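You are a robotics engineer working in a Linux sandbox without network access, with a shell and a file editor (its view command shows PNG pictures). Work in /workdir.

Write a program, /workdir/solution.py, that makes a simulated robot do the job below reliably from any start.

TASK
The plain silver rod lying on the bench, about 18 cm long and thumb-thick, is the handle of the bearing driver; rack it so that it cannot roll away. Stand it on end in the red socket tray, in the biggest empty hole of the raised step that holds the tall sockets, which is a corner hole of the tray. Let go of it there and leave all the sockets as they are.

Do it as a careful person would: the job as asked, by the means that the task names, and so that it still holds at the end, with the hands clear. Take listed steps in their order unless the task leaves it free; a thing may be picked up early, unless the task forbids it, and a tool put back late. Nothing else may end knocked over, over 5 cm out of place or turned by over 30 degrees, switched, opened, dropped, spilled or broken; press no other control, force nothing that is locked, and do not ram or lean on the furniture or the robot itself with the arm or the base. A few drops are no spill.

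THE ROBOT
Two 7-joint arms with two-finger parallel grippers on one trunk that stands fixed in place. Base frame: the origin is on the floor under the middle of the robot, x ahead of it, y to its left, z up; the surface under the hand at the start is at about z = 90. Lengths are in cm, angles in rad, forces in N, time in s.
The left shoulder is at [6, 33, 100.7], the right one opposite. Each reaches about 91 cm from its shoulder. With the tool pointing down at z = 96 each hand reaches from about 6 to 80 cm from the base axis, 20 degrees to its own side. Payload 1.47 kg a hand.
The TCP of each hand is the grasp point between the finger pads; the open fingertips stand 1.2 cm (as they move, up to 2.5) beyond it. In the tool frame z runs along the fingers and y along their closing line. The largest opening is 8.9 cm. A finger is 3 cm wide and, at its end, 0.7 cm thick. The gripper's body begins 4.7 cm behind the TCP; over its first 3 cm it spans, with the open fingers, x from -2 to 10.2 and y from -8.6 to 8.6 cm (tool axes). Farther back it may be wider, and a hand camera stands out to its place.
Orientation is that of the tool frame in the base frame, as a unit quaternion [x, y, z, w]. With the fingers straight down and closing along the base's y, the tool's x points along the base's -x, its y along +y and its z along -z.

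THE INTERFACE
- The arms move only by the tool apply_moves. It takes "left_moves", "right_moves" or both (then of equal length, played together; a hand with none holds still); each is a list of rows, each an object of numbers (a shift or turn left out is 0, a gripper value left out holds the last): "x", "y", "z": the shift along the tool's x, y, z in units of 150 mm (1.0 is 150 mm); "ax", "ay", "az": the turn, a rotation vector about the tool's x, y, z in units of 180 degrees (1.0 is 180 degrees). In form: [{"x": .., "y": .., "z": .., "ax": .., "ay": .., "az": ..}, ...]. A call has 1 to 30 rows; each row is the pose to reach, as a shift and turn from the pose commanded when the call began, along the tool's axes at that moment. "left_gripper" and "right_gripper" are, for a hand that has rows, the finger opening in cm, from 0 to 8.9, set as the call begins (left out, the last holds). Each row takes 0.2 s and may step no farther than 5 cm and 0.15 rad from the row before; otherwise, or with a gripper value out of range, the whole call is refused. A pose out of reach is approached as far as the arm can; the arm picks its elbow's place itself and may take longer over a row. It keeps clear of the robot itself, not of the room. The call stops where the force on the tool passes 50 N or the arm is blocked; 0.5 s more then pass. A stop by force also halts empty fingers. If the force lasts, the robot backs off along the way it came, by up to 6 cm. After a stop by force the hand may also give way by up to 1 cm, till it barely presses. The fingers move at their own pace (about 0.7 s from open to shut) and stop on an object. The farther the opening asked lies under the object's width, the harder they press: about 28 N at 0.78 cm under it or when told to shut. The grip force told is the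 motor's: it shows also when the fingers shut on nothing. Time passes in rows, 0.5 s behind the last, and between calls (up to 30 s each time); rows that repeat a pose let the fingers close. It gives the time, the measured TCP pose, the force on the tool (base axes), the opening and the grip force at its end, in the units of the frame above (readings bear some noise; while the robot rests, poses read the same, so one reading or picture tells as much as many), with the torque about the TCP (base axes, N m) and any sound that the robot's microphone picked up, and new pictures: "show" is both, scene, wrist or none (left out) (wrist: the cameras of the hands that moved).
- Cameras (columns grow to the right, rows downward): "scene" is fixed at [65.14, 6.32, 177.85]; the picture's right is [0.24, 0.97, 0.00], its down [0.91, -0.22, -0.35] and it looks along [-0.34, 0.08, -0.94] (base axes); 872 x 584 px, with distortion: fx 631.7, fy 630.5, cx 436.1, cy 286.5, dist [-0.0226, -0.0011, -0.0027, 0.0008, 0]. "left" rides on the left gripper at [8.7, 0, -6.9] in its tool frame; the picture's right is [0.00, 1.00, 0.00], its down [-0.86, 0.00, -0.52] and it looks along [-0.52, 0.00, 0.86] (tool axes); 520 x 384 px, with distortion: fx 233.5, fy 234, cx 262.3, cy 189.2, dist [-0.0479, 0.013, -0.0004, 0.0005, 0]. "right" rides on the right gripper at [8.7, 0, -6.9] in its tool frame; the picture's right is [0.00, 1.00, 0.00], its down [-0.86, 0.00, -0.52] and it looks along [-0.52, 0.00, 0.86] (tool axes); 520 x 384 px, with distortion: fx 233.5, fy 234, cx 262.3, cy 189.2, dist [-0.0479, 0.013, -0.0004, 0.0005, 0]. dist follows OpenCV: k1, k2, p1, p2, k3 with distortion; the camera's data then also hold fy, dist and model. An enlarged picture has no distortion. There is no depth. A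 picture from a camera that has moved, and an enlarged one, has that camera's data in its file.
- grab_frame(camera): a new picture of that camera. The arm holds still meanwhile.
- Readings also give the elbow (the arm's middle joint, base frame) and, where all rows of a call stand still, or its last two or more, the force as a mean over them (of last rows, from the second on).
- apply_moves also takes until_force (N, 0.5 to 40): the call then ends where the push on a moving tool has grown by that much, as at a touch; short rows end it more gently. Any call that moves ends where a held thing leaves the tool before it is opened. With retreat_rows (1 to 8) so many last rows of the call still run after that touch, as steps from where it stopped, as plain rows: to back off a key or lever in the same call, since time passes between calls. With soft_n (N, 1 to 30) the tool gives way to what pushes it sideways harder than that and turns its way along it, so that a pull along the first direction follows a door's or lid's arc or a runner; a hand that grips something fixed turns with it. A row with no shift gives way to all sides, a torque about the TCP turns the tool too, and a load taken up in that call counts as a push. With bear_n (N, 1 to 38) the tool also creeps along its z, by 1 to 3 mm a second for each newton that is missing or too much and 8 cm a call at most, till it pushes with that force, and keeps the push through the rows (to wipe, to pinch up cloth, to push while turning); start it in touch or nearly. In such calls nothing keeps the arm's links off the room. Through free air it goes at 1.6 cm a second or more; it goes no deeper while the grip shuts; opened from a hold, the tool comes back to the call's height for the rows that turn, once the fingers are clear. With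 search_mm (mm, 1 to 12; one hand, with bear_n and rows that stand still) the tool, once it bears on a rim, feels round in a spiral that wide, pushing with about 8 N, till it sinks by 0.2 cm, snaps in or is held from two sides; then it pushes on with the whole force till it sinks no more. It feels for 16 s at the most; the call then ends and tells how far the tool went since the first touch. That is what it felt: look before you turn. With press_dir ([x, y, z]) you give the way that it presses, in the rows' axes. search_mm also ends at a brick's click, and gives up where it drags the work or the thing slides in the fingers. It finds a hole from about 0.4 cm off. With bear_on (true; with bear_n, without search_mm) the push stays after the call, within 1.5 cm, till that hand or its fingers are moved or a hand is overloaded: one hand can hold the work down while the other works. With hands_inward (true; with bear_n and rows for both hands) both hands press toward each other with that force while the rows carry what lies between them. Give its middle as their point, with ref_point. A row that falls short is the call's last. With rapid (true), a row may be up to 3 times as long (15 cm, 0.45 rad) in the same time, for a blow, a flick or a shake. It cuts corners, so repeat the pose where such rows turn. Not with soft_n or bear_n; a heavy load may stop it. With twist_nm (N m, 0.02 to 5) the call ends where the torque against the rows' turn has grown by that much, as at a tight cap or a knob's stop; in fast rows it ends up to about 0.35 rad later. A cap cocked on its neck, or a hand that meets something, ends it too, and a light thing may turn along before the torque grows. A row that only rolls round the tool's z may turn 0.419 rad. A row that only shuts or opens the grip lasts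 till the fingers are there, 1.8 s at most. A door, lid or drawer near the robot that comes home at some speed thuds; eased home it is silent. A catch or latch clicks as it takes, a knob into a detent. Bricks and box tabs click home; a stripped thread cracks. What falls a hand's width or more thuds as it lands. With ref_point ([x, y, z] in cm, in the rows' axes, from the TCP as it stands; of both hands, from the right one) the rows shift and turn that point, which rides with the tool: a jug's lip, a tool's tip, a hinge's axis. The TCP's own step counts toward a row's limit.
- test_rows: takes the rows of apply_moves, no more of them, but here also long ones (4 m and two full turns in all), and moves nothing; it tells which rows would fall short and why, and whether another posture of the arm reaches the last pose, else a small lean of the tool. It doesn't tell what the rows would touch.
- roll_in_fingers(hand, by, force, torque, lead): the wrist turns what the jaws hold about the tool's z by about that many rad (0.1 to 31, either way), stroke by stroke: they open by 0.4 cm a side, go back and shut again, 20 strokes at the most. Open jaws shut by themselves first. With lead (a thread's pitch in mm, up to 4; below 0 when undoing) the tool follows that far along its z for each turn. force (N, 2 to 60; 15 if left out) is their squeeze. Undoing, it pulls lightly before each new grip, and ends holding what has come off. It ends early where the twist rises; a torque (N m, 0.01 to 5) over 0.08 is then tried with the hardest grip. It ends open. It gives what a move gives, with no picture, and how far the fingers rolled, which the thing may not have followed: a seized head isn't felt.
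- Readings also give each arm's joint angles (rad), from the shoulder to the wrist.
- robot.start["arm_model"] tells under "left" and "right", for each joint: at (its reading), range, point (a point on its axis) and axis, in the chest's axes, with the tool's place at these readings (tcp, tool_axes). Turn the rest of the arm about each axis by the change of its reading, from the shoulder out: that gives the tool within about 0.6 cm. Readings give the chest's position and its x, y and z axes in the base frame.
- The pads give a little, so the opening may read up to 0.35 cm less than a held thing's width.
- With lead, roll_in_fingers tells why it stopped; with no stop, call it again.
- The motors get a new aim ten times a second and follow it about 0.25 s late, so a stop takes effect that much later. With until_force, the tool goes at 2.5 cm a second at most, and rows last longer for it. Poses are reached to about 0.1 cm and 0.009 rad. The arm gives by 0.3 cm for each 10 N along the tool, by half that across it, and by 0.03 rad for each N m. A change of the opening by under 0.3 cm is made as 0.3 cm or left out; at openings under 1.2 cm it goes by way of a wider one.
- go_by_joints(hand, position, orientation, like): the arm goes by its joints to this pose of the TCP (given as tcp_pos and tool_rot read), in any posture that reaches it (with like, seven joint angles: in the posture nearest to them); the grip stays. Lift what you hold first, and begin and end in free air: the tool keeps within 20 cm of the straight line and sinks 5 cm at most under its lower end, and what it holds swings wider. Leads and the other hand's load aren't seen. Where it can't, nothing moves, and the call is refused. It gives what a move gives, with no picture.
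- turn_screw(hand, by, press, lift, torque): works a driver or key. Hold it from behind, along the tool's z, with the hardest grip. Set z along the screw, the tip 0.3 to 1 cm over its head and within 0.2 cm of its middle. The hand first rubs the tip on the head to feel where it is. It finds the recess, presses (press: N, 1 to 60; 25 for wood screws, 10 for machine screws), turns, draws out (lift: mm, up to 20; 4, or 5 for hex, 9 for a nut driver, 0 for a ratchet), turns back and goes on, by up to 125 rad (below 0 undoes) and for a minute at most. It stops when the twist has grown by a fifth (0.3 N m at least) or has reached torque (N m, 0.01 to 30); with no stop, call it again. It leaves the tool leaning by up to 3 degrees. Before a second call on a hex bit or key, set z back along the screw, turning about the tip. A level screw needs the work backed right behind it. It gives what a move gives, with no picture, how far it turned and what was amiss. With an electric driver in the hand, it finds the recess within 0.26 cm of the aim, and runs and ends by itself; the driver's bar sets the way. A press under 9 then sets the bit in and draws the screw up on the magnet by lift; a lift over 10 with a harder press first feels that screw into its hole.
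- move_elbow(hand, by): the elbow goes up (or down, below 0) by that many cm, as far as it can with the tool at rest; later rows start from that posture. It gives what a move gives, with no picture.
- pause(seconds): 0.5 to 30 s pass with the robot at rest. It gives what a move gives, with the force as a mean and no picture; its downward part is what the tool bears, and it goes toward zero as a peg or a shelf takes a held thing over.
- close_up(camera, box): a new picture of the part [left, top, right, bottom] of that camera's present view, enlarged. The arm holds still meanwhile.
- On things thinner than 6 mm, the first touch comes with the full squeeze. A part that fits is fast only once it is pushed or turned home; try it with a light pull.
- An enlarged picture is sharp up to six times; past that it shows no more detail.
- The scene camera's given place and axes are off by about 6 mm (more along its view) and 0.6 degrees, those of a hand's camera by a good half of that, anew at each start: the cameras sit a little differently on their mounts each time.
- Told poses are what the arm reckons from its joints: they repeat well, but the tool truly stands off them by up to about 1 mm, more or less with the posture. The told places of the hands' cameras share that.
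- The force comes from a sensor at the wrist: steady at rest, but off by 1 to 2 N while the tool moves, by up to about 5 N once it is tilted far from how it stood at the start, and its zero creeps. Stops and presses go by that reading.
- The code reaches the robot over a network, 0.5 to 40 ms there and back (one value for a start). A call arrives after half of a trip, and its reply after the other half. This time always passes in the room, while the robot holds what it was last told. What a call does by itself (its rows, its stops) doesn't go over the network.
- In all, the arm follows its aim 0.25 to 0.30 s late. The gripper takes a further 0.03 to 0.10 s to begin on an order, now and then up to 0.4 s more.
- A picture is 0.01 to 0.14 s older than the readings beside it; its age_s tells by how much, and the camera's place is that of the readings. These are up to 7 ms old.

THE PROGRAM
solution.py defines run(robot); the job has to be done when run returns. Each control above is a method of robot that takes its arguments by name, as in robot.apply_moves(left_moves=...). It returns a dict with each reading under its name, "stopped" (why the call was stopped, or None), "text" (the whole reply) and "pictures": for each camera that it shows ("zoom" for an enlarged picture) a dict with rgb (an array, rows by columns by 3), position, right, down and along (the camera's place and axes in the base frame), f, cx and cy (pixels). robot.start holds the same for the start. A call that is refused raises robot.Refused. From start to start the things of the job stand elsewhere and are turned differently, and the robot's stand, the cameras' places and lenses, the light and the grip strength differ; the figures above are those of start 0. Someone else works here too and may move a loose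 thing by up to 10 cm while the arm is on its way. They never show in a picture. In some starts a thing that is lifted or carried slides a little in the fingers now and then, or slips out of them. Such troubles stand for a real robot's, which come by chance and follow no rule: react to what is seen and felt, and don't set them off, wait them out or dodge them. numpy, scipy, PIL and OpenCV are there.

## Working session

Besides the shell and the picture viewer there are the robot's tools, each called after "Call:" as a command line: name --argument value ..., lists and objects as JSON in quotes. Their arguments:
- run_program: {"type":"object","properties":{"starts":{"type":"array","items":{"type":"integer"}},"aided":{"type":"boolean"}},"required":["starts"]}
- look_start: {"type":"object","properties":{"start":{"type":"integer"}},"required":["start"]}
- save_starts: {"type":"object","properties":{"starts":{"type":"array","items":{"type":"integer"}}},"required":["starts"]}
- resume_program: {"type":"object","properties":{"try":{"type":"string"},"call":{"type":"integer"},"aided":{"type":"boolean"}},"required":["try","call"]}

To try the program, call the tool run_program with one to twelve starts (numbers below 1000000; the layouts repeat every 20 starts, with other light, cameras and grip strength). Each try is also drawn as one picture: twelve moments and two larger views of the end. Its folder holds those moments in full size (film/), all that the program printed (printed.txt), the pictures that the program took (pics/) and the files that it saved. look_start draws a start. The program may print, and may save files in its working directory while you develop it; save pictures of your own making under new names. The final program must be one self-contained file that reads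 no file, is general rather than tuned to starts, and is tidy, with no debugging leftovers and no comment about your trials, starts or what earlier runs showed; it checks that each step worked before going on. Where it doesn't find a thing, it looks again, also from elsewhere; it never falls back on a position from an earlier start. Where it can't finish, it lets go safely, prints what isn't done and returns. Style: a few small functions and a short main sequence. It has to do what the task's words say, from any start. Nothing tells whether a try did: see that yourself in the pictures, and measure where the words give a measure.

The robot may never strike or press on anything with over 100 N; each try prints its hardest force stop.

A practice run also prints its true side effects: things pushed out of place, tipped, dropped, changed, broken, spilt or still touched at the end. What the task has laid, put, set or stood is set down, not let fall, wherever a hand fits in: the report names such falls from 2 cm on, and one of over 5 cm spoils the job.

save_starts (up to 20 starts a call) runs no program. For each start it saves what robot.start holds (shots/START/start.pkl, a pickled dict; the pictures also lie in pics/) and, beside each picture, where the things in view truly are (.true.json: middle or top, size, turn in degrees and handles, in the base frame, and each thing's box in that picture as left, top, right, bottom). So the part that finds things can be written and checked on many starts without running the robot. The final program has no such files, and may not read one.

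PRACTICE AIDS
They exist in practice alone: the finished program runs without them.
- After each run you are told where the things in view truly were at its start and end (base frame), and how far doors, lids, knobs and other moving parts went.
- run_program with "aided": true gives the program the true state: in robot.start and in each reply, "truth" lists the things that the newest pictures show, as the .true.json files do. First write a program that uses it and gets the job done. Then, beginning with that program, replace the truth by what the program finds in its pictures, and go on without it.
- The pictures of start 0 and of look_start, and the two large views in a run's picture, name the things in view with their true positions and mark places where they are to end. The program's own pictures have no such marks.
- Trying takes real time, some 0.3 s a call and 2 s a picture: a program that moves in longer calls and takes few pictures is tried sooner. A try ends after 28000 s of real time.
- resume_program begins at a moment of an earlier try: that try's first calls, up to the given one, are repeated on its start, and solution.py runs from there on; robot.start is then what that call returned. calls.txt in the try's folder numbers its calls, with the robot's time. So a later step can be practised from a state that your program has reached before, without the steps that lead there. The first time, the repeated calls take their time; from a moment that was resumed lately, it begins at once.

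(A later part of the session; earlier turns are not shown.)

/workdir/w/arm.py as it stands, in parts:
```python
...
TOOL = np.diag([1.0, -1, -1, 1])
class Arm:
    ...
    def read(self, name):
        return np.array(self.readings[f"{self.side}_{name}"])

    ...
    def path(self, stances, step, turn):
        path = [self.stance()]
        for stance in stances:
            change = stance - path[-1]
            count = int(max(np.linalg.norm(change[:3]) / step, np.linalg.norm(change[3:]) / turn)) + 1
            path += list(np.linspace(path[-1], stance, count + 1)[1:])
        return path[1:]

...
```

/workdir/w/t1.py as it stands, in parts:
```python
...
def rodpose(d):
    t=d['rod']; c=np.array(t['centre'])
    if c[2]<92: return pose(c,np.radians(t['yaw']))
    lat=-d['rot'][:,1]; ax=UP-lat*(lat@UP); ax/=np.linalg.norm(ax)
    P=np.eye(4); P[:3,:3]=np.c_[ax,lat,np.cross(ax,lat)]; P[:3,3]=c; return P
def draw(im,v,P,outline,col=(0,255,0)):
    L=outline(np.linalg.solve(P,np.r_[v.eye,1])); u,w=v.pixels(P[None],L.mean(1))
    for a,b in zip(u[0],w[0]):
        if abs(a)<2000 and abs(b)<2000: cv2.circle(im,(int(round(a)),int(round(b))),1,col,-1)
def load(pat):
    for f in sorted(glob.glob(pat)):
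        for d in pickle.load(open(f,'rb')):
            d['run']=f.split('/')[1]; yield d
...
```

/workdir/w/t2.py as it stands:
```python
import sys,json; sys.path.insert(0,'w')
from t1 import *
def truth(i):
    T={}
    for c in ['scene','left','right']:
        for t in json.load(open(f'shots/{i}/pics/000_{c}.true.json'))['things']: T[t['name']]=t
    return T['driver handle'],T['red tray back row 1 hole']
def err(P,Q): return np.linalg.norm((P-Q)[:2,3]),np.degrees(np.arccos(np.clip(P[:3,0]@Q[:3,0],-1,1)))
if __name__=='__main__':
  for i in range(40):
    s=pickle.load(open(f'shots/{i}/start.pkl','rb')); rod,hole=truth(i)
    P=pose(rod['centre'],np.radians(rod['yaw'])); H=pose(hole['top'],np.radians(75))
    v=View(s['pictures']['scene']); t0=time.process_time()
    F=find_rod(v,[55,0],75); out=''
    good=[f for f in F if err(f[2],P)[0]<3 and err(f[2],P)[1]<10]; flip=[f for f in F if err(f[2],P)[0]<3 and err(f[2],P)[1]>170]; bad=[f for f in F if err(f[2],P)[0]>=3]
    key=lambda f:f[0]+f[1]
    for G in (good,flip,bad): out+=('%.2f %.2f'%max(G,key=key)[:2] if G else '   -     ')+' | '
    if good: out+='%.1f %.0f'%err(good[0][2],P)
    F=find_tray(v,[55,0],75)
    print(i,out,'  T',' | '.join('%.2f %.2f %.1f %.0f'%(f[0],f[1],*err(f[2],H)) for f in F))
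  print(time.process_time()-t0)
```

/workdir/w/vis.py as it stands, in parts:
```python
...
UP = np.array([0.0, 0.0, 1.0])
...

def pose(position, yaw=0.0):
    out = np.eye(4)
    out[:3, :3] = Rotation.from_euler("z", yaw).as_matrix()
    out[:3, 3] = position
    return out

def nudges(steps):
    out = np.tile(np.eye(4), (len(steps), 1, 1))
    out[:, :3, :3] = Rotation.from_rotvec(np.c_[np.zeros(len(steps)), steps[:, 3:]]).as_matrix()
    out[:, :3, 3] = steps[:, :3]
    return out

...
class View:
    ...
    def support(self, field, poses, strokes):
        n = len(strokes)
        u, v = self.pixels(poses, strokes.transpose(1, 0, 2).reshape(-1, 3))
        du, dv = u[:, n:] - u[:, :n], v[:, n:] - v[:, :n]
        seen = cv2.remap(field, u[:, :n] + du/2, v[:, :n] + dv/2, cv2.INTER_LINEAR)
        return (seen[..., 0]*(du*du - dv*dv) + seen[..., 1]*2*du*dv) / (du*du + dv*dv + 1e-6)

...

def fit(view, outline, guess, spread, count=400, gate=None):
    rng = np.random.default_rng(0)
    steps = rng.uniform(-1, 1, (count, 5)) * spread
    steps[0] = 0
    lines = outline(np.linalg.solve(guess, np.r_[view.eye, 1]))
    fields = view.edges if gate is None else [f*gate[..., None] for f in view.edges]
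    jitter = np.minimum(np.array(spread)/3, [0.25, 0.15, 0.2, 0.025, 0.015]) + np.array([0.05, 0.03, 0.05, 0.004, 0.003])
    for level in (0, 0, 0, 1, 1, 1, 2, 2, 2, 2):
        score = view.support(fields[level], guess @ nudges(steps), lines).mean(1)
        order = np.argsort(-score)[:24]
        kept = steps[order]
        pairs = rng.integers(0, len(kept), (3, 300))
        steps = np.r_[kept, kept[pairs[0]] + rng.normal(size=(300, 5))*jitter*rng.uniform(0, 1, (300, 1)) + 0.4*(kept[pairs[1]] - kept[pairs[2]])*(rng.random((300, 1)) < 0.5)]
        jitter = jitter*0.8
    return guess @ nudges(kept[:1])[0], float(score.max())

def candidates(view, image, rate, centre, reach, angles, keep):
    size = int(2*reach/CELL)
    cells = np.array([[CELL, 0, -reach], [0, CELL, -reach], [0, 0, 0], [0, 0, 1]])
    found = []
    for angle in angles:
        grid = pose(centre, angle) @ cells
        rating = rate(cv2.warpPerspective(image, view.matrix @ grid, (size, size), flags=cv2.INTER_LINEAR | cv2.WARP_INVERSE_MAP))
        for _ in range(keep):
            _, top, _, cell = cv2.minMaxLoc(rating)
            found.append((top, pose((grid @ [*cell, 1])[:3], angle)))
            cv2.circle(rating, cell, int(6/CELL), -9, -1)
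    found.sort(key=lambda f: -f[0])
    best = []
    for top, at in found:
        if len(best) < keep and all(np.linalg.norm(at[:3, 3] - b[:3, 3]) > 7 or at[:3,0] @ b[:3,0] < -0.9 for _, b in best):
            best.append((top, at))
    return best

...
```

View /workdir/runs/009_start31/film.png

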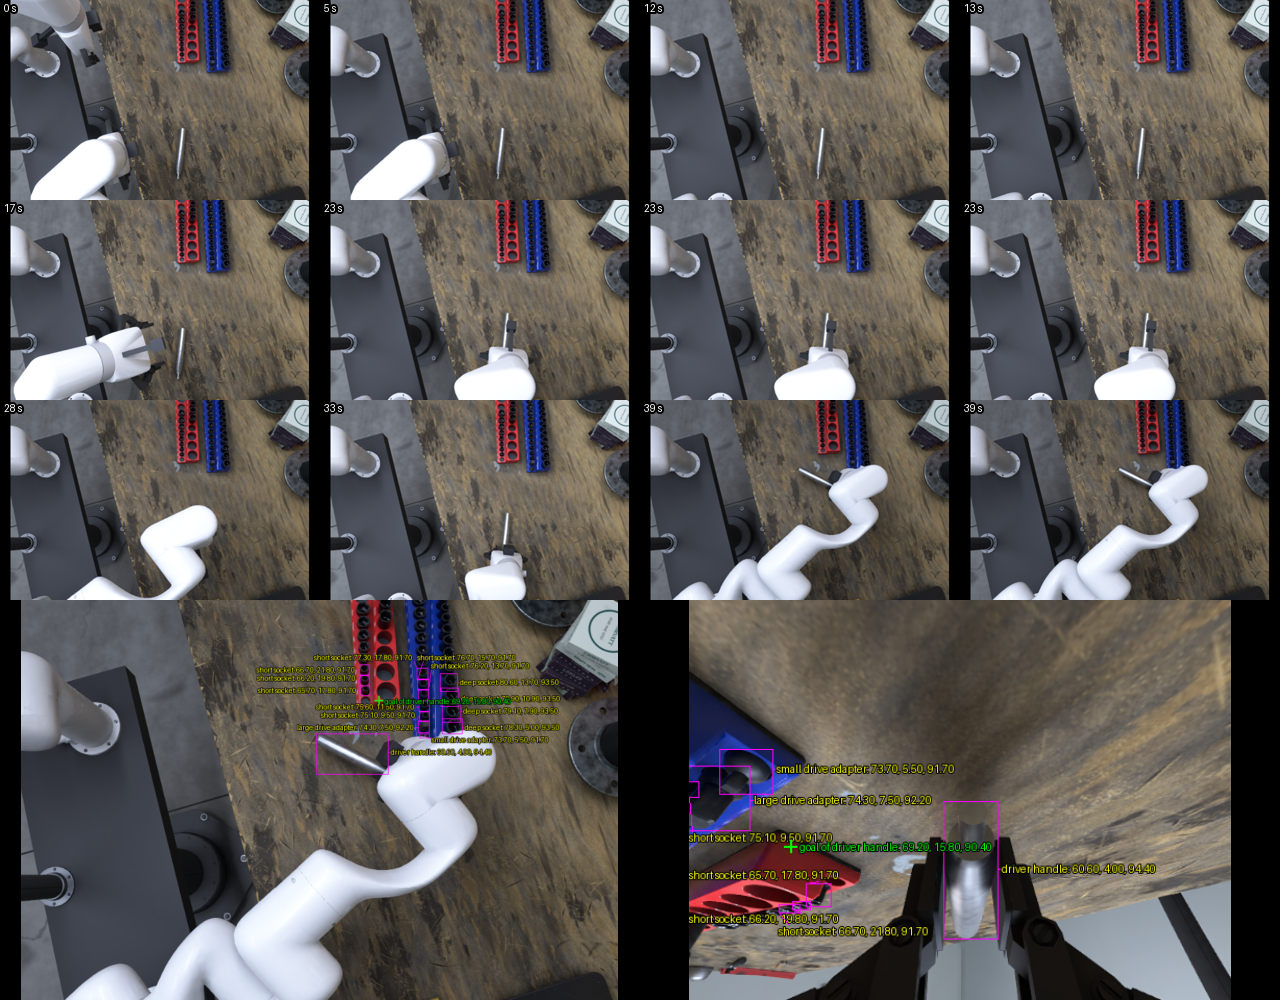

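```bash
cd /workdir && tail -6 runs/009_start31/calls.txt; python - <<'E'
import pickle,numpy as np
for s in (31,4):
  for d in pickle.load(open(f'runs/009_start{s}/data.pkl','rb')):
    print(s,d['tag'],d['rod'] and (d['rod']['centre'],d['rod']['yaw']),np.round(d['hand'][:3,3],1),d['pic']['rgb'].shape, np.round(np.linalg.inv(d['held'])[:3,3],1) if 'held' in d else '')
E
```

```text
25 30.4 s grab_frame
26 31.4 s apply_moves
27 33.1 s apply_moves
28 34.3 s apply_moves
29 34.3 s grab_frame
30 39.1 s apply_moves
31 scene ([52.8, -21.5, 91.2], -113.0) [ 32.1  45.  120. ] (584, 872, 3) 
31 scenezoom ([52.8, -21.5, 91.2], -113.0) [ 32.1  45.  120. ] (583, 872, 3) 
31 trayzoom ([52.8, -21.5, 91.2], -113.0) [ 32.1  45.  120. ] (583, 872, 3) 
31 survey ([52.8, -21.5, 91.2], -113.0) [ 45.  -15.1 122.1] (384, 520, 3) 
31 surveyzoom ([52.8, -21.5, 91.2], -113.0) [ 45.  -15.1 122.1] (385, 520, 3) 
31 h15f ([52.8, -21.5, 91.2], -113.0) [ 53.1 -20.4 107.9] (384, 520, 3) 
31 h4f ([56.2, -16.7, 91.2], -113.0) [ 53.2 -20.6  97. ] (384, 520, 3) 
31 h15 ([56.2, -16.7, 91.2], -113.0) [ 55.8 -17.7 107.9] (384, 520, 3) 
31 h15zoom ([56.2, -16.7, 91.2], -113.0) [ 55.8 -17.7 107.9] (385, 520, 3) 
31 h4 ([56.2, -16.7, 91.2], -113.0) [ 55.8 -17.6  96.9] (384, 520, 3) 
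31 shut ([56.2, -16.7, 91.2], -113.0) [ 54.2 -21.4  93. ] (384, 520, 3) [5.  0.  1.8]
4 scene ([61.6, -38.0, 91.2], 124.0) [ 32.   45.  120.1] (584, 872, 3) 
4 scenezoom ([61.6, -38.0, 91.2], 124.0) [ 32.   45.  120.1] (583, 872, 3) 
4 trayzoom ([61.6, -38.0, 91.2], 124.0) [ 32.   45.  120.1] (583, 872, 3) 
4 survey ([61.6, -38.0, 91.2], 124.0) [ 45. -15. 122.] (384, 520, 3) 
4 surveyzoom ([61.6, -38.0, 91.2], 124.0) [ 45. -15. 122.] (385, 520, 3) 
4 h15f ([61.6, -38.0, 91.2], 124.0) [ 62.2 -38.8 108.1] (384, 520, 3) 
4 h4f ([69.3, -37.7, 91.2], 130.0) [ 62.1 -38.9  97. ] (384, 520, 3) 
```

```bash
cd /workdir && cat > w/t6.py <<'E'
import sys,json; sys.path.insert(0,'w')
from t2 import *
ims=[]
rng=np.random.default_rng(1)
for tags in (('scenezoom',),('surveyzoom',),('h15','h15f'),('h15zoom',),('h4','h4f')):
  out=[]
  for d in load('runs/009_*/data.pkl'):
    if d['tag'] not in tags or not d['rod']: continue
    v=View(d['pic']); P=rodpose(d)
    sp=[2.5,2.5,.3,0,.08] if 'scene' in d['tag'] else [1.5,1,.6,0,.06]
    A,a=fit(v,rod_outline,P,sp,6000); B,b=fit(v,rod_outline,P@FLIP,sp,6000)
    out.append('%s%s %.2f/%.2f'%(d['run'][9:],d['tag'][-1]*(d['tag'][-1]=='f'),a,b))
    if d['tag'] in('scenezoom','h4f','h15zoom') and d['run'][9:] in('10','15','19','38'):
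        im=v.rgb[...,::-1].astype(np.uint8).copy(); draw(im,v,A,rod_outline); draw(im,v,B,rod_outline,(0,0,255)); ims.append(cv2.resize(im,(440,310),interpolation=cv2.INTER_AREA))
  print(tags,' | '.join(out))
cv2.imwrite('w/a.png',np.vstack([np.hstack(ims[i:i+4]) for i in range(0,12,4)]))
E
python w/t6.py
```

```text
('scenezoom',) 10 0.55/0.39 | 15 0.67/0.48 | 18 0.67/0.42 | 19 0.51/0.39 | 31 0.43/0.42 | 38 0.71/0.35 | 4 0.51/0.47 | 6 0.57/0.39
('surveyzoom',) 10 0.40/0.41 | 15 0.42/0.41 | 18 0.53/0.49 | 19 0.44/0.40 | 31 0.60/0.49 | 38 0.52/0.50 | 4 0.48/0.38 | 6 0.44/0.37
('h15', 'h15f') 10f 0.42/0.32 | 10 0.41/0.45 | 15f 0.39/0.31 | 15 0.43/0.42 | 18f 0.47/0.35 | 18 0.45/0.47 | 19f 0.50/0.33 | 19 0.48/0.36 | 31f 0.48/0.44 | 31 0.49/0.41 | 38f 0.58/0.40 | 38 0.50/0.48 | 4f 0.48/0.41 | 6f 0.43/0.35 | 6 0.37/0.43
('h15zoom',) 10 0.55/0.47 | 15 0.46/0.43 | 18 0.50/0.44 | 19 0.59/0.51 | 31 0.63/0.37 | 38 0.67/0.45 | 6 0.52/0.40
('h4', 'h4f') 10f 0.44/0.35 | 10 0.69/0.51 | 15f 0.52/0.38 | 15 0.64/0.47 | 18f 0.40/0.30 | 18 0.73/0.42 | 19f 0.54/0.42 | 19 0.70/0.50 | 31f 0.42/0.34 | 31 0.64/0.41 | 38f 0.55/0.41 | 38 0.67/0.43 | 4f 0.38/0.42 | 6f 0.66/0.46 | 6 0.59/0.42
```

View /workdir/w/a.png

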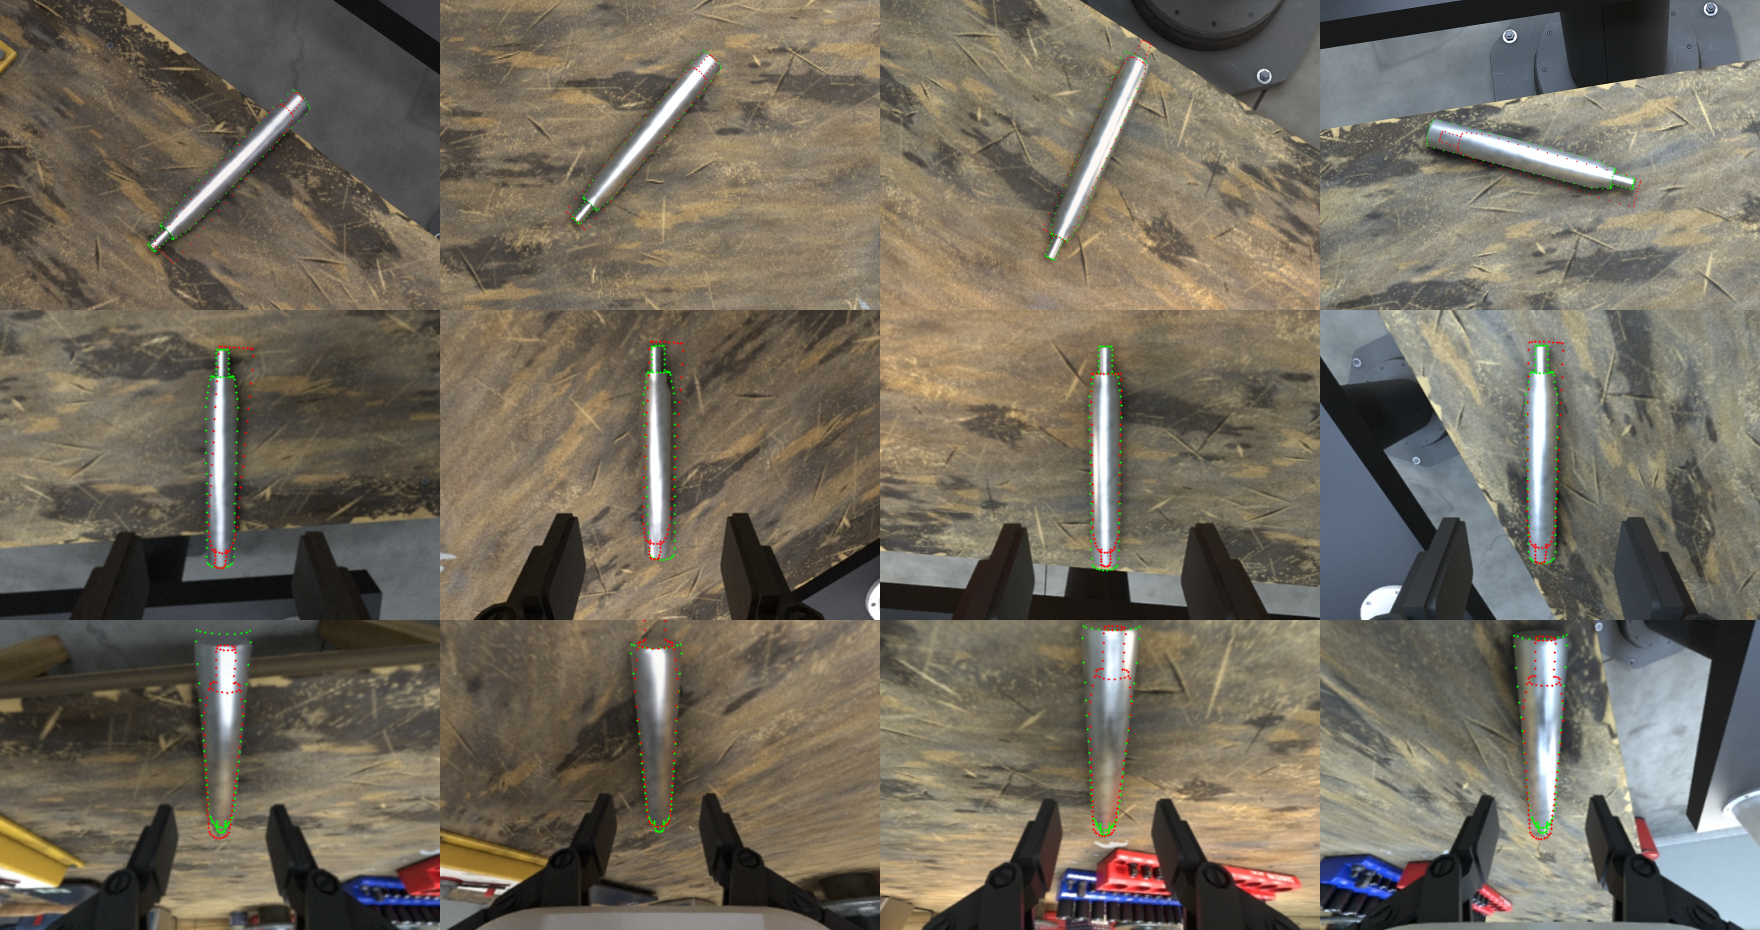

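```bash
cd /workdir && python - <<'E'
s=open('w/vis.py').read()
a=s.index('def fit('); b=s.index('def candidates')
s=s[:a]+'''def fit(view, outline, guess, spread, count=2000, gate=None):
    rng = np.random.default_rng(0)
    spread = np.array(spread)
    steps = rng.uniform(-1, 1, (count, 5)) * spread
    steps[0] = 0
    lines = outline(np.linalg.solve(guess, np.r_[view.eye, 1]))
    fields = view.edges if gate is None else [f*gate[..., None] for f in view.edges]
    jitter = np.minimum(spread/2, [0.3, 0.2, 0.25, 0.03, 0.02])
    for level in (0, 0, 0, 0, 1, 1, 1, 2, 2, 2, 2):
        score = view.support(fields[level], guess @ nudges(steps), lines).mean(1)
        kept = steps[np.argsort(-score)[:24]]
        a, b, c = kept[rng.integers(0, len(kept), (3, 300))]
        shake = rng.normal(size=(300, 5)) * jitter * rng.random((300, 1)) + (b - c) * rng.choice([0, 0.4], (300, 1))
        steps = np.r_[kept, np.clip(a + shake, -spread, spread)]
        jitter = jitter*0.8
    return float(score.max()), guess @ nudges(kept[:1])[0]

'''+s[b:]
s=s.replace('''def pose(position, yaw=0.0):
    out = np.eye(4)
    out[:3, :3] = Rotation.from_euler("z", yaw).as_matrix()''','''def pose(position=(0,0,0), yaw=0.0, pitch=0.0):
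    out = np.eye(4)
    out[:3, :3] = Rotation.from_euler("ZY", [yaw, -pitch]).as_matrix()''')
open('w/vis2.py','w').write(s)
E
cat > w/t7.py <<'E'
import sys,json; sys.path.insert(0,'w')
from t1 import load,draw,rodpose,time
from vis2 import *
LEAN=np.radians(15); HELD=np.linalg.inv(pose([1,0,1.75],0,-LEAN)); TOOL=np.diag([1.,-1,-1,1])
ims=[]
for d in list(load('runs/009_*/data.pkl'))+list(load('runs/004_*/data.pkl')):
    if d['tag'] not in ('shut','stage','down','top') or not d['rod'] or d['cam']!=d['arm']: continue
    if 'hand' not in d:
        H=np.eye(4); H[:3,:3]=d['rot']; H[:3,3]=d['pos']; d['hand']=H@TOOL
    H=d['hand']; t0=time.process_time(); v=View(d['pic']); P=rodpose(d)
    F=[fit(v,rod_outline,H@HELD@pose([-s,0,0]),[1.2,.7,.8+.15*abs(s),.25,.012],2500) for s in (-2,0,2,4,6,8)]
    sc,Q=max(F,key=lambda f:f[0]); E=np.linalg.solve(H,Q); T=np.linalg.solve(H,P)
    print(d['run'][4:],d['tag'],' '.join('%.2f'%f[0] for f in F),'true',np.round(T[:3,3],1),'err',np.round((E-T)[:3,3],2),'tilt %.1f %.1f'%(np.degrees(np.arcsin(T[2,0])),np.degrees(np.arcsin(E[2,0]))),'%.2f'%(time.process_time()-t0))
    if d['tag']=='stage' and '009' in d['run']:
        im=v.rgb[...,::-1].astype(np.uint8).copy(); draw(im,v,Q,rod_outline); ims.append(im[:,130:390])
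cv2.imwrite('w/a.png',np.hstack(ims))
E
python w/t7.py
```

```text
start10 shut 0.50 0.57 0.48 0.39 0.39 0.41 true [-0.1 -0.  -1.9] err [-0.06  0.01  0.58] tilt 9.0 9.5 0.27
start10 stage 0.47 0.61 0.48 0.40 0.45 0.46 true [-0.1 -0.  -1.8] err [-0.05 -0.02  0.46] tilt 9.0 9.3 0.22
start15 shut 0.33 0.33 0.52 0.61 0.56 0.56 true [-4.3 -0.  -3.6] err [ 0.13  0.41 -0.41] tilt 20.6 21.4 0.21
start15 stage 0.22 0.21 0.20 0.27 0.35 0.37 true [ 0.7 -6.4 -5.6] err [-10.07   6.1    1.37] tilt 20.1 11.5 0.21
start18 shut 0.64 0.62 0.41 0.38 0.37 0.38 true [ 0.3 -0.  -1.9] err [-0.01 -0.43  0.  ] tilt 15.7 16.6 0.21
start18 stage 0.59 0.43 0.46 0.37 0.39 0.42 true [ 0.2  0.  -1.8] err [ 0.17 -0.49 -0.13] tilt 16.0 16.5 0.21
start19 shut 0.40 0.61 0.41 0.44 0.42 0.43 true [-0.6 -0.  -1.8] err [ 0.09 -0.29  0.36] tilt 11.5 11.2 0.22
start19 stage 0.31 0.56 0.36 0.34 0.35 0.36 true [-0.6 -0.  -2. ] err [ 0.35 -0.32  0.66] tilt 11.4 12.9 0.21
start31 shut 0.27 0.30 0.45 0.62 0.46 0.41 true [-4.4  0.  -3.2] err [-0.2  -0.37  0.78] tilt 17.3 17.6 0.22
start38 shut 0.60 0.58 0.48 0.41 0.41 0.42 true [ 0.3 -0.  -1.7] err [ 0.14 -0.09  0.04] tilt 16.0 16.3 0.21
start38 stage 0.41 0.54 0.42 0.36 0.39 0.40 true [ 0.1  0.2 -1.7] err [ 0.31 -0.33 -0.06] tilt 16.1 16.1 0.21
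start6 shut 0.29 0.35 0.55 0.65 0.54 0.48 true [-4.  -0.  -2.3] err [-0.41  0.22  0.13] tilt 7.9 8.2 0.21
start6 stage 0.33 0.44 0.57 0.62 0.46 0.43 true [-4.  -0.  -2.3] err [-0.16  0.16  0.22] tilt 7.8 9.0 0.21
start11 shut 0.31 0.64 0.34 0.33 0.34 0.38 true [-0.7  0.  -2. ] err [ 0.26  0.32 -0.24] tilt 15.3 15.5 0.21
start11 stage 0.40 0.66 0.42 0.43 0.46 0.47 true [-0.5  0.1 -2.1] err [ 0.22  0.14 -0.4 ] tilt 14.9 15.7 0.21
start11 top 0.34 0.50 0.40 0.38 0.52 0.50 true [-0.6  0.1 -2.2] err [-6.11 -0.1   0.25] tilt 15.0 26.1 0.21
start11 down 0.42 0.62 0.44 0.48 0.40 0.41 true [-0.5  0.  -2.1] err [ 0.19  0.21 -0.4 ] tilt 14.8 15.3 0.20
start13 shut 0.28 0.56 0.31 0.33 0.32 0.34 true [-0.7 -0.  -2. ] err [-0.06  0.39  0.1 ] tilt 14.9 15.1 0.21
start13 shut 0.42 0.63 0.40 0.35 0.43 0.42 true [-0.7  0.  -2. ] err [0.11 0.34 0.11] tilt 15.3 15.5 0.21
start13 shut 0.43 0.67 0.46 0.42 0.48 0.46 true [-0.7  0.1 -2.1] err [0.09 0.2  0.07] tilt 15.1 15.2 0.20
start16 shut 0.30 0.55 0.40 0.38 0.31 0.42 true [-0.7  0.  -2.1] err [ 0.13  0.04 -0.69] tilt 15.2 15.6 0.20
start16 shut 0.37 0.59 0.44 0.43 0.47 0.47 true [-0.7  0.  -2.1] err [ 0.04  0.19 -0.73] tilt 14.9 15.2 0.20
start16 shut 0.45 0.64 0.51 0.44 0.45 0.43 true [-0.7 -0.  -2.1] err [ 0.13  0.25 -0.73] tilt 15.2 15.3 0.20
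start2 shut 0.36 0.50 0.38 0.35 0.32 0.33 true [-0.7 -0.  -2. ] err [ 0.5   0.04 -0.13] tilt 15.0 15.9 0.21
start2 shut 0.33 0.52 0.42 0.36 0.36 0.36 true [-0.8 -0.1 -2.1] err [ 0.38  0.06 -0.26] tilt 15.2 15.3 0.21
start2 shut 0.34 0.50 0.42 0.35 0.31 0.35 true [-0.7  0.  -2. ] err [ 0.28  0.04 -0.24] tilt 15.0 14.1 0.21
start2 stage 0.40 0.69 0.43 0.38 0.47 0.47 true [-0.8 -0.  -2.1] err [ 0.55  0.07 -0.31] tilt 15.2 15.3 0.21
start2 top 0.41 0.54 0.38 0.43 0.50 0.50 true [-1.  -0.1 -2.2] err [0.65 0.04 0.12] tilt 15.2 12.4 0.21
start2 down 0.39 0.66 0.40 0.46 0.43 0.37 true [-1.  -0.  -2.2] err [ 0.62  0.11 -0.41] tilt 15.0 16.0 0.21
start3 shut 0.44 0.57 0.33 0.33 0.28 0.30 true [-0.7  0.1 -2. ] err [0.47 0.55 0.31] tilt 14.8 15.6 0.21
start3 stage 0.28 0.47 0.31 0.31 0.34 0.38 true [-0.7 -0.1 -2.1] err [0.35 0.63 0.44] tilt 15.2 15.4 0.21
start3 top 0.35 0.59 0.41 0.40 0.39 0.51 true [-0.7 -0.1 -2.1] err [0.33 0.65 0.45] tilt 15.2 15.4 0.21
start3 down 0.45 0.60 0.41 0.37 0.38 0.37 true [-0.6 -0.1 -2.1] err [0.35 0.64 0.45] tilt 14.8 15.7 0.21
start5 shut 0.32 0.49 0.39 0.39 0.40 0.43 true [-0.7  0.  -2.1] err [-0.13  0.01  0.21] tilt 15.0 15.2 0.21
start5 stage 0.38 0.64 0.44 0.40 0.45 0.49 true [-0.7 -0.  -2.1] err [ 0.05 -0.03  0.12] tilt 14.9 16.1 0.21
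start5 top 0.38 0.54 0.37 0.38 0.45 0.48 true [-0.6  0.1 -2.2] err [-0.17 -0.18  0.65] tilt 15.0 12.2 0.21
start5 down 0.38 0.63 0.42 0.40 0.43 0.45 true [-0.6  0.1 -2.1] err [ 0.01 -0.12  0.11] tilt 14.5 15.2 0.24
start7 shut 0.32 0.60 0.36 0.37 0.34 0.46 true [-0.7  0.  -2. ] err [ 0.03  0.18 -0.06] tilt 15.1 15.3 0.23
start7 shut 0.37 0.63 0.45 0.40 0.40 0.42 true [-0.6  0.  -2. ] err [ 0.01  0.21 -0.11] tilt 14.8 14.8 0.21
start7 stage 0.28 0.58 0.35 0.37 0.32 0.34 true [-0.7  0.1 -2.1] err [ 0.02  0.16 -0.08] tilt 15.4 14.9 0.20
start7 top 0.42 0.65 0.44 0.44 0.49 0.55 true [-0.5  0.1 -2. ] err [-0.14  0.16 -0.15] tilt 15.7 15.1 0.22
start7 down 0.40 0.62 0.40 0.35 0.35 0.39 true [-0.5  0.1 -2.1] err [-0.14  0.19 -0.15] tilt 15.2 15.2 0.21
start9 shut 0.44 0.69 0.44 0.40 0.41 0.41 true [-0.6 -0.1 -2. ] err [-0.    0.37 -0.12] tilt 15.2 15.4 0.21
start9 shut 0.44 0.72 0.47 0.41 0.42 0.41 true [-0.7 -0.1 -2.1] err [ 0.06  0.36 -0.13] tilt 14.9 15.0 0.21
start9 stage 0.34 0.68 0.43 0.39 0.43 0.43 true [-0.7 -0.  -2.1] err [ 0.1   0.34 -0.23] tilt 14.9 15.2 0.21
start9 top 0.36 0.53 0.38 0.40 0.56 0.56 true [-0.7 -0.1 -2.1] err [-6.84  0.25  0.08] tilt 14.9 25.2 0.20
start9 down 0.39 0.63 0.43 0.46 0.46 0.36 true [-0.7 -0.  -2.1] err [ 0.13  0.33 -0.26] tilt 14.4 14.7 0.20
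```

View /workdir/w/a.png

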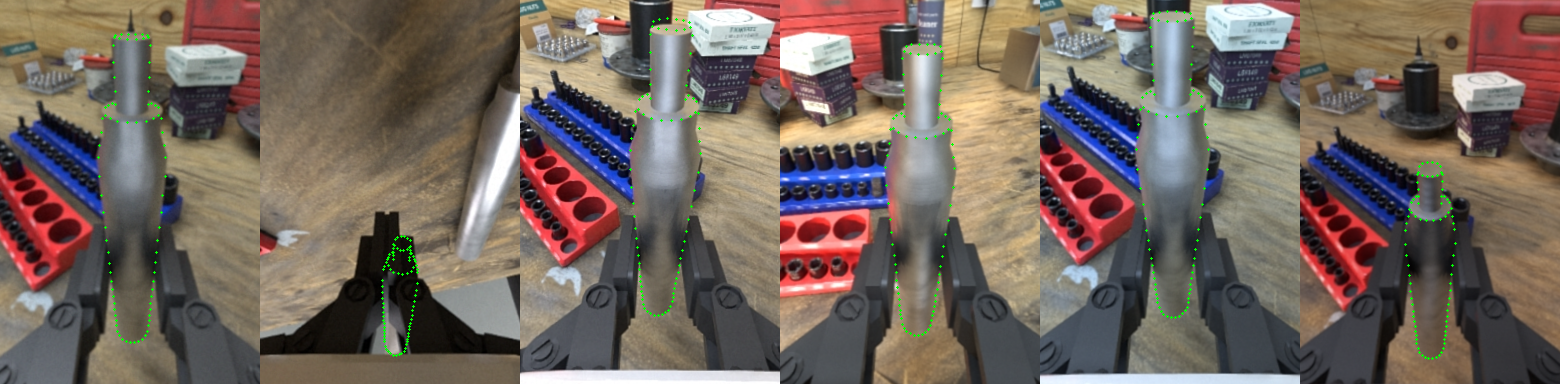

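```bash
cd /workdir && cat > w/t8.py <<'E'
import sys,json; sys.path.insert(0,'w')
from t1 import load,draw,rodpose,time
from vis2 import *
LEAN=np.radians(15); HELD=np.linalg.inv(pose([1,0,1.75],0,-LEAN)); TOOL=np.diag([1.,-1,-1,1]); FOOT=np.array([-9.2,0,0,1])
for d in load('runs/004_*/data.pkl'):
    if d['tag'] not in ('shut','stage','top') or not d['rod'] or d['cam']!=d['arm']: continue
    H=np.eye(4); H[:3,:3]=d['rot']; H[:3,3]=d['pos']; H=H@TOOL
    v=View(d['pic']); gate=cv2.dilate(v.red,np.ones((7,7))); T0=pose(d['hole']['top']+3.4*UP,np.radians(75))
    if d['tag']=='shut':
        s1,Q=fit(v,rod_outline,H@HELD,[1.2,.7,.8,.1,.012],4000); h1=np.linalg.solve(H,Q)
    elif d['tag']=='stage':
        s2,Q=fit(v,rod_outline,H@h1,[.5,.15,.4,.04,.006]); h2=np.linalg.solve(H,Q)
        out=[]
        for k in range(6):
            off=pose(np.r_[np.random.uniform(-2,2,2),0],np.random.uniform(-.02,.02))
            st,T=fit(v,tray_outline,T0@off,[3.2,3.2,.8,.02,.06],8000,gate); out.append('%.2f(%.1f)'%(st,np.linalg.norm((T-T0)[:3,3])))
        alt=[fit(v,tray_outline,T0@pose([x,0,0]),[1,1,.8,.02,.06],2000,gate)[0] for x in(-3.7,3.7)]
        print(d['run'][4:],d['arm'],'stage tray',*out,np.round(alt,2))
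    else:
        s3,Q=fit(v,rod_outline,H@h2,[.3,.1,.2,.015,.005]); h3=np.linalg.solve(H,Q)
        st,T2=fit(v,tray_outline,T,[.6,.6,.5,.01,.015],2000,gate)
        P=rodpose(d); Rz=pose(yaw=np.arctan2(-H[0,1],H[1,1]))[:3,:3]
        print('   %.2f %.2f %.2f tray %.2f'%(s1,s2,s3,st),'stage-tray',np.round((((T-T0)[:3,3]-((H@h2-P)@FOOT)[:3])@Rz),2),'top-tray',*[np.round((((T2-T0)[:3,3]-((H@h-P)@FOOT)[:3])@Rz),2) for h in(h1,h2,h3)])
E
python w/t8.py
```

```text
start11 right stage tray 0.76(0.4) 0.76(0.4) 0.76(0.4) 0.76(0.4) 0.76(0.4) 0.76(0.4) [0.44 0.47]
   0.64 0.64 0.60 tray 0.51 stage-tray [-0.12  0.01 -0.08] top-tray [ 0.18 -0.1   0.08] [-0.04  0.02 -0.  ] [-0.05 -0.   -0.04]
start2 right stage tray 0.77(0.7) 0.77(0.7) 0.77(0.7) 0.77(0.7) 0.77(0.7) 0.77(0.7) [0.44 0.46]
   0.50 0.69 0.65 tray 0.51 stage-tray [ 0.04 -0.14 -0.27] top-tray [ 0.48 -0.02 -0.  ] [ 0.03 -0.08 -0.16] [ 0.1  -0.05 -0.18]
start3 left stage tray 0.35(0.9) 0.35(0.9) 0.35(0.9) 0.35(0.9) 0.35(0.9) 0.35(0.9) [0.23 0.32]
   0.58 0.49 0.63 tray 0.21 stage-tray [0.05 0.12 0.15] top-tray [-0.11 -0.01  0.19] [0.04 0.16 0.26] [0.09 0.09 0.26]
start5 right stage tray 0.74(0.3) 0.74(0.3) 0.74(0.2) 0.74(0.3) 0.74(0.3) 0.74(0.3) [0.42 0.46]
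   0.50 0.63 0.56 tray 0.58 stage-tray [-0.12 -0.04  0.12] top-tray [ 0.29 -0.03  0.31] [-0.07  0.04  0.17] [0.05 0.01 0.25]
start7 left stage tray 0.42(0.5) 0.42(0.4) 0.42(0.4) 0.42(0.5) 0.42(0.5) 0.42(0.6) [0.27 0.35]
   0.63 0.59 0.68 tray 0.20 stage-tray [-0.25 -0.18  0.69] top-tray [ 0.07 -0.03  0.46] [ 0.01 -0.05  0.5 ] [ 0.05 -0.04  0.49]
start9 right stage tray 0.77(0.6) 0.77(0.6) 0.77(0.5) 0.77(0.5) 0.77(0.6) 0.77(0.6) [0.44 0.49]
   0.71 0.68 0.67 tray 0.53 stage-tray [ 0.1  -0.   -0.36] top-tray [ 0.23 -0.12 -0.13] [ 0.08 -0.07 -0.19] [ 0.1  -0.07 -0.18]
```

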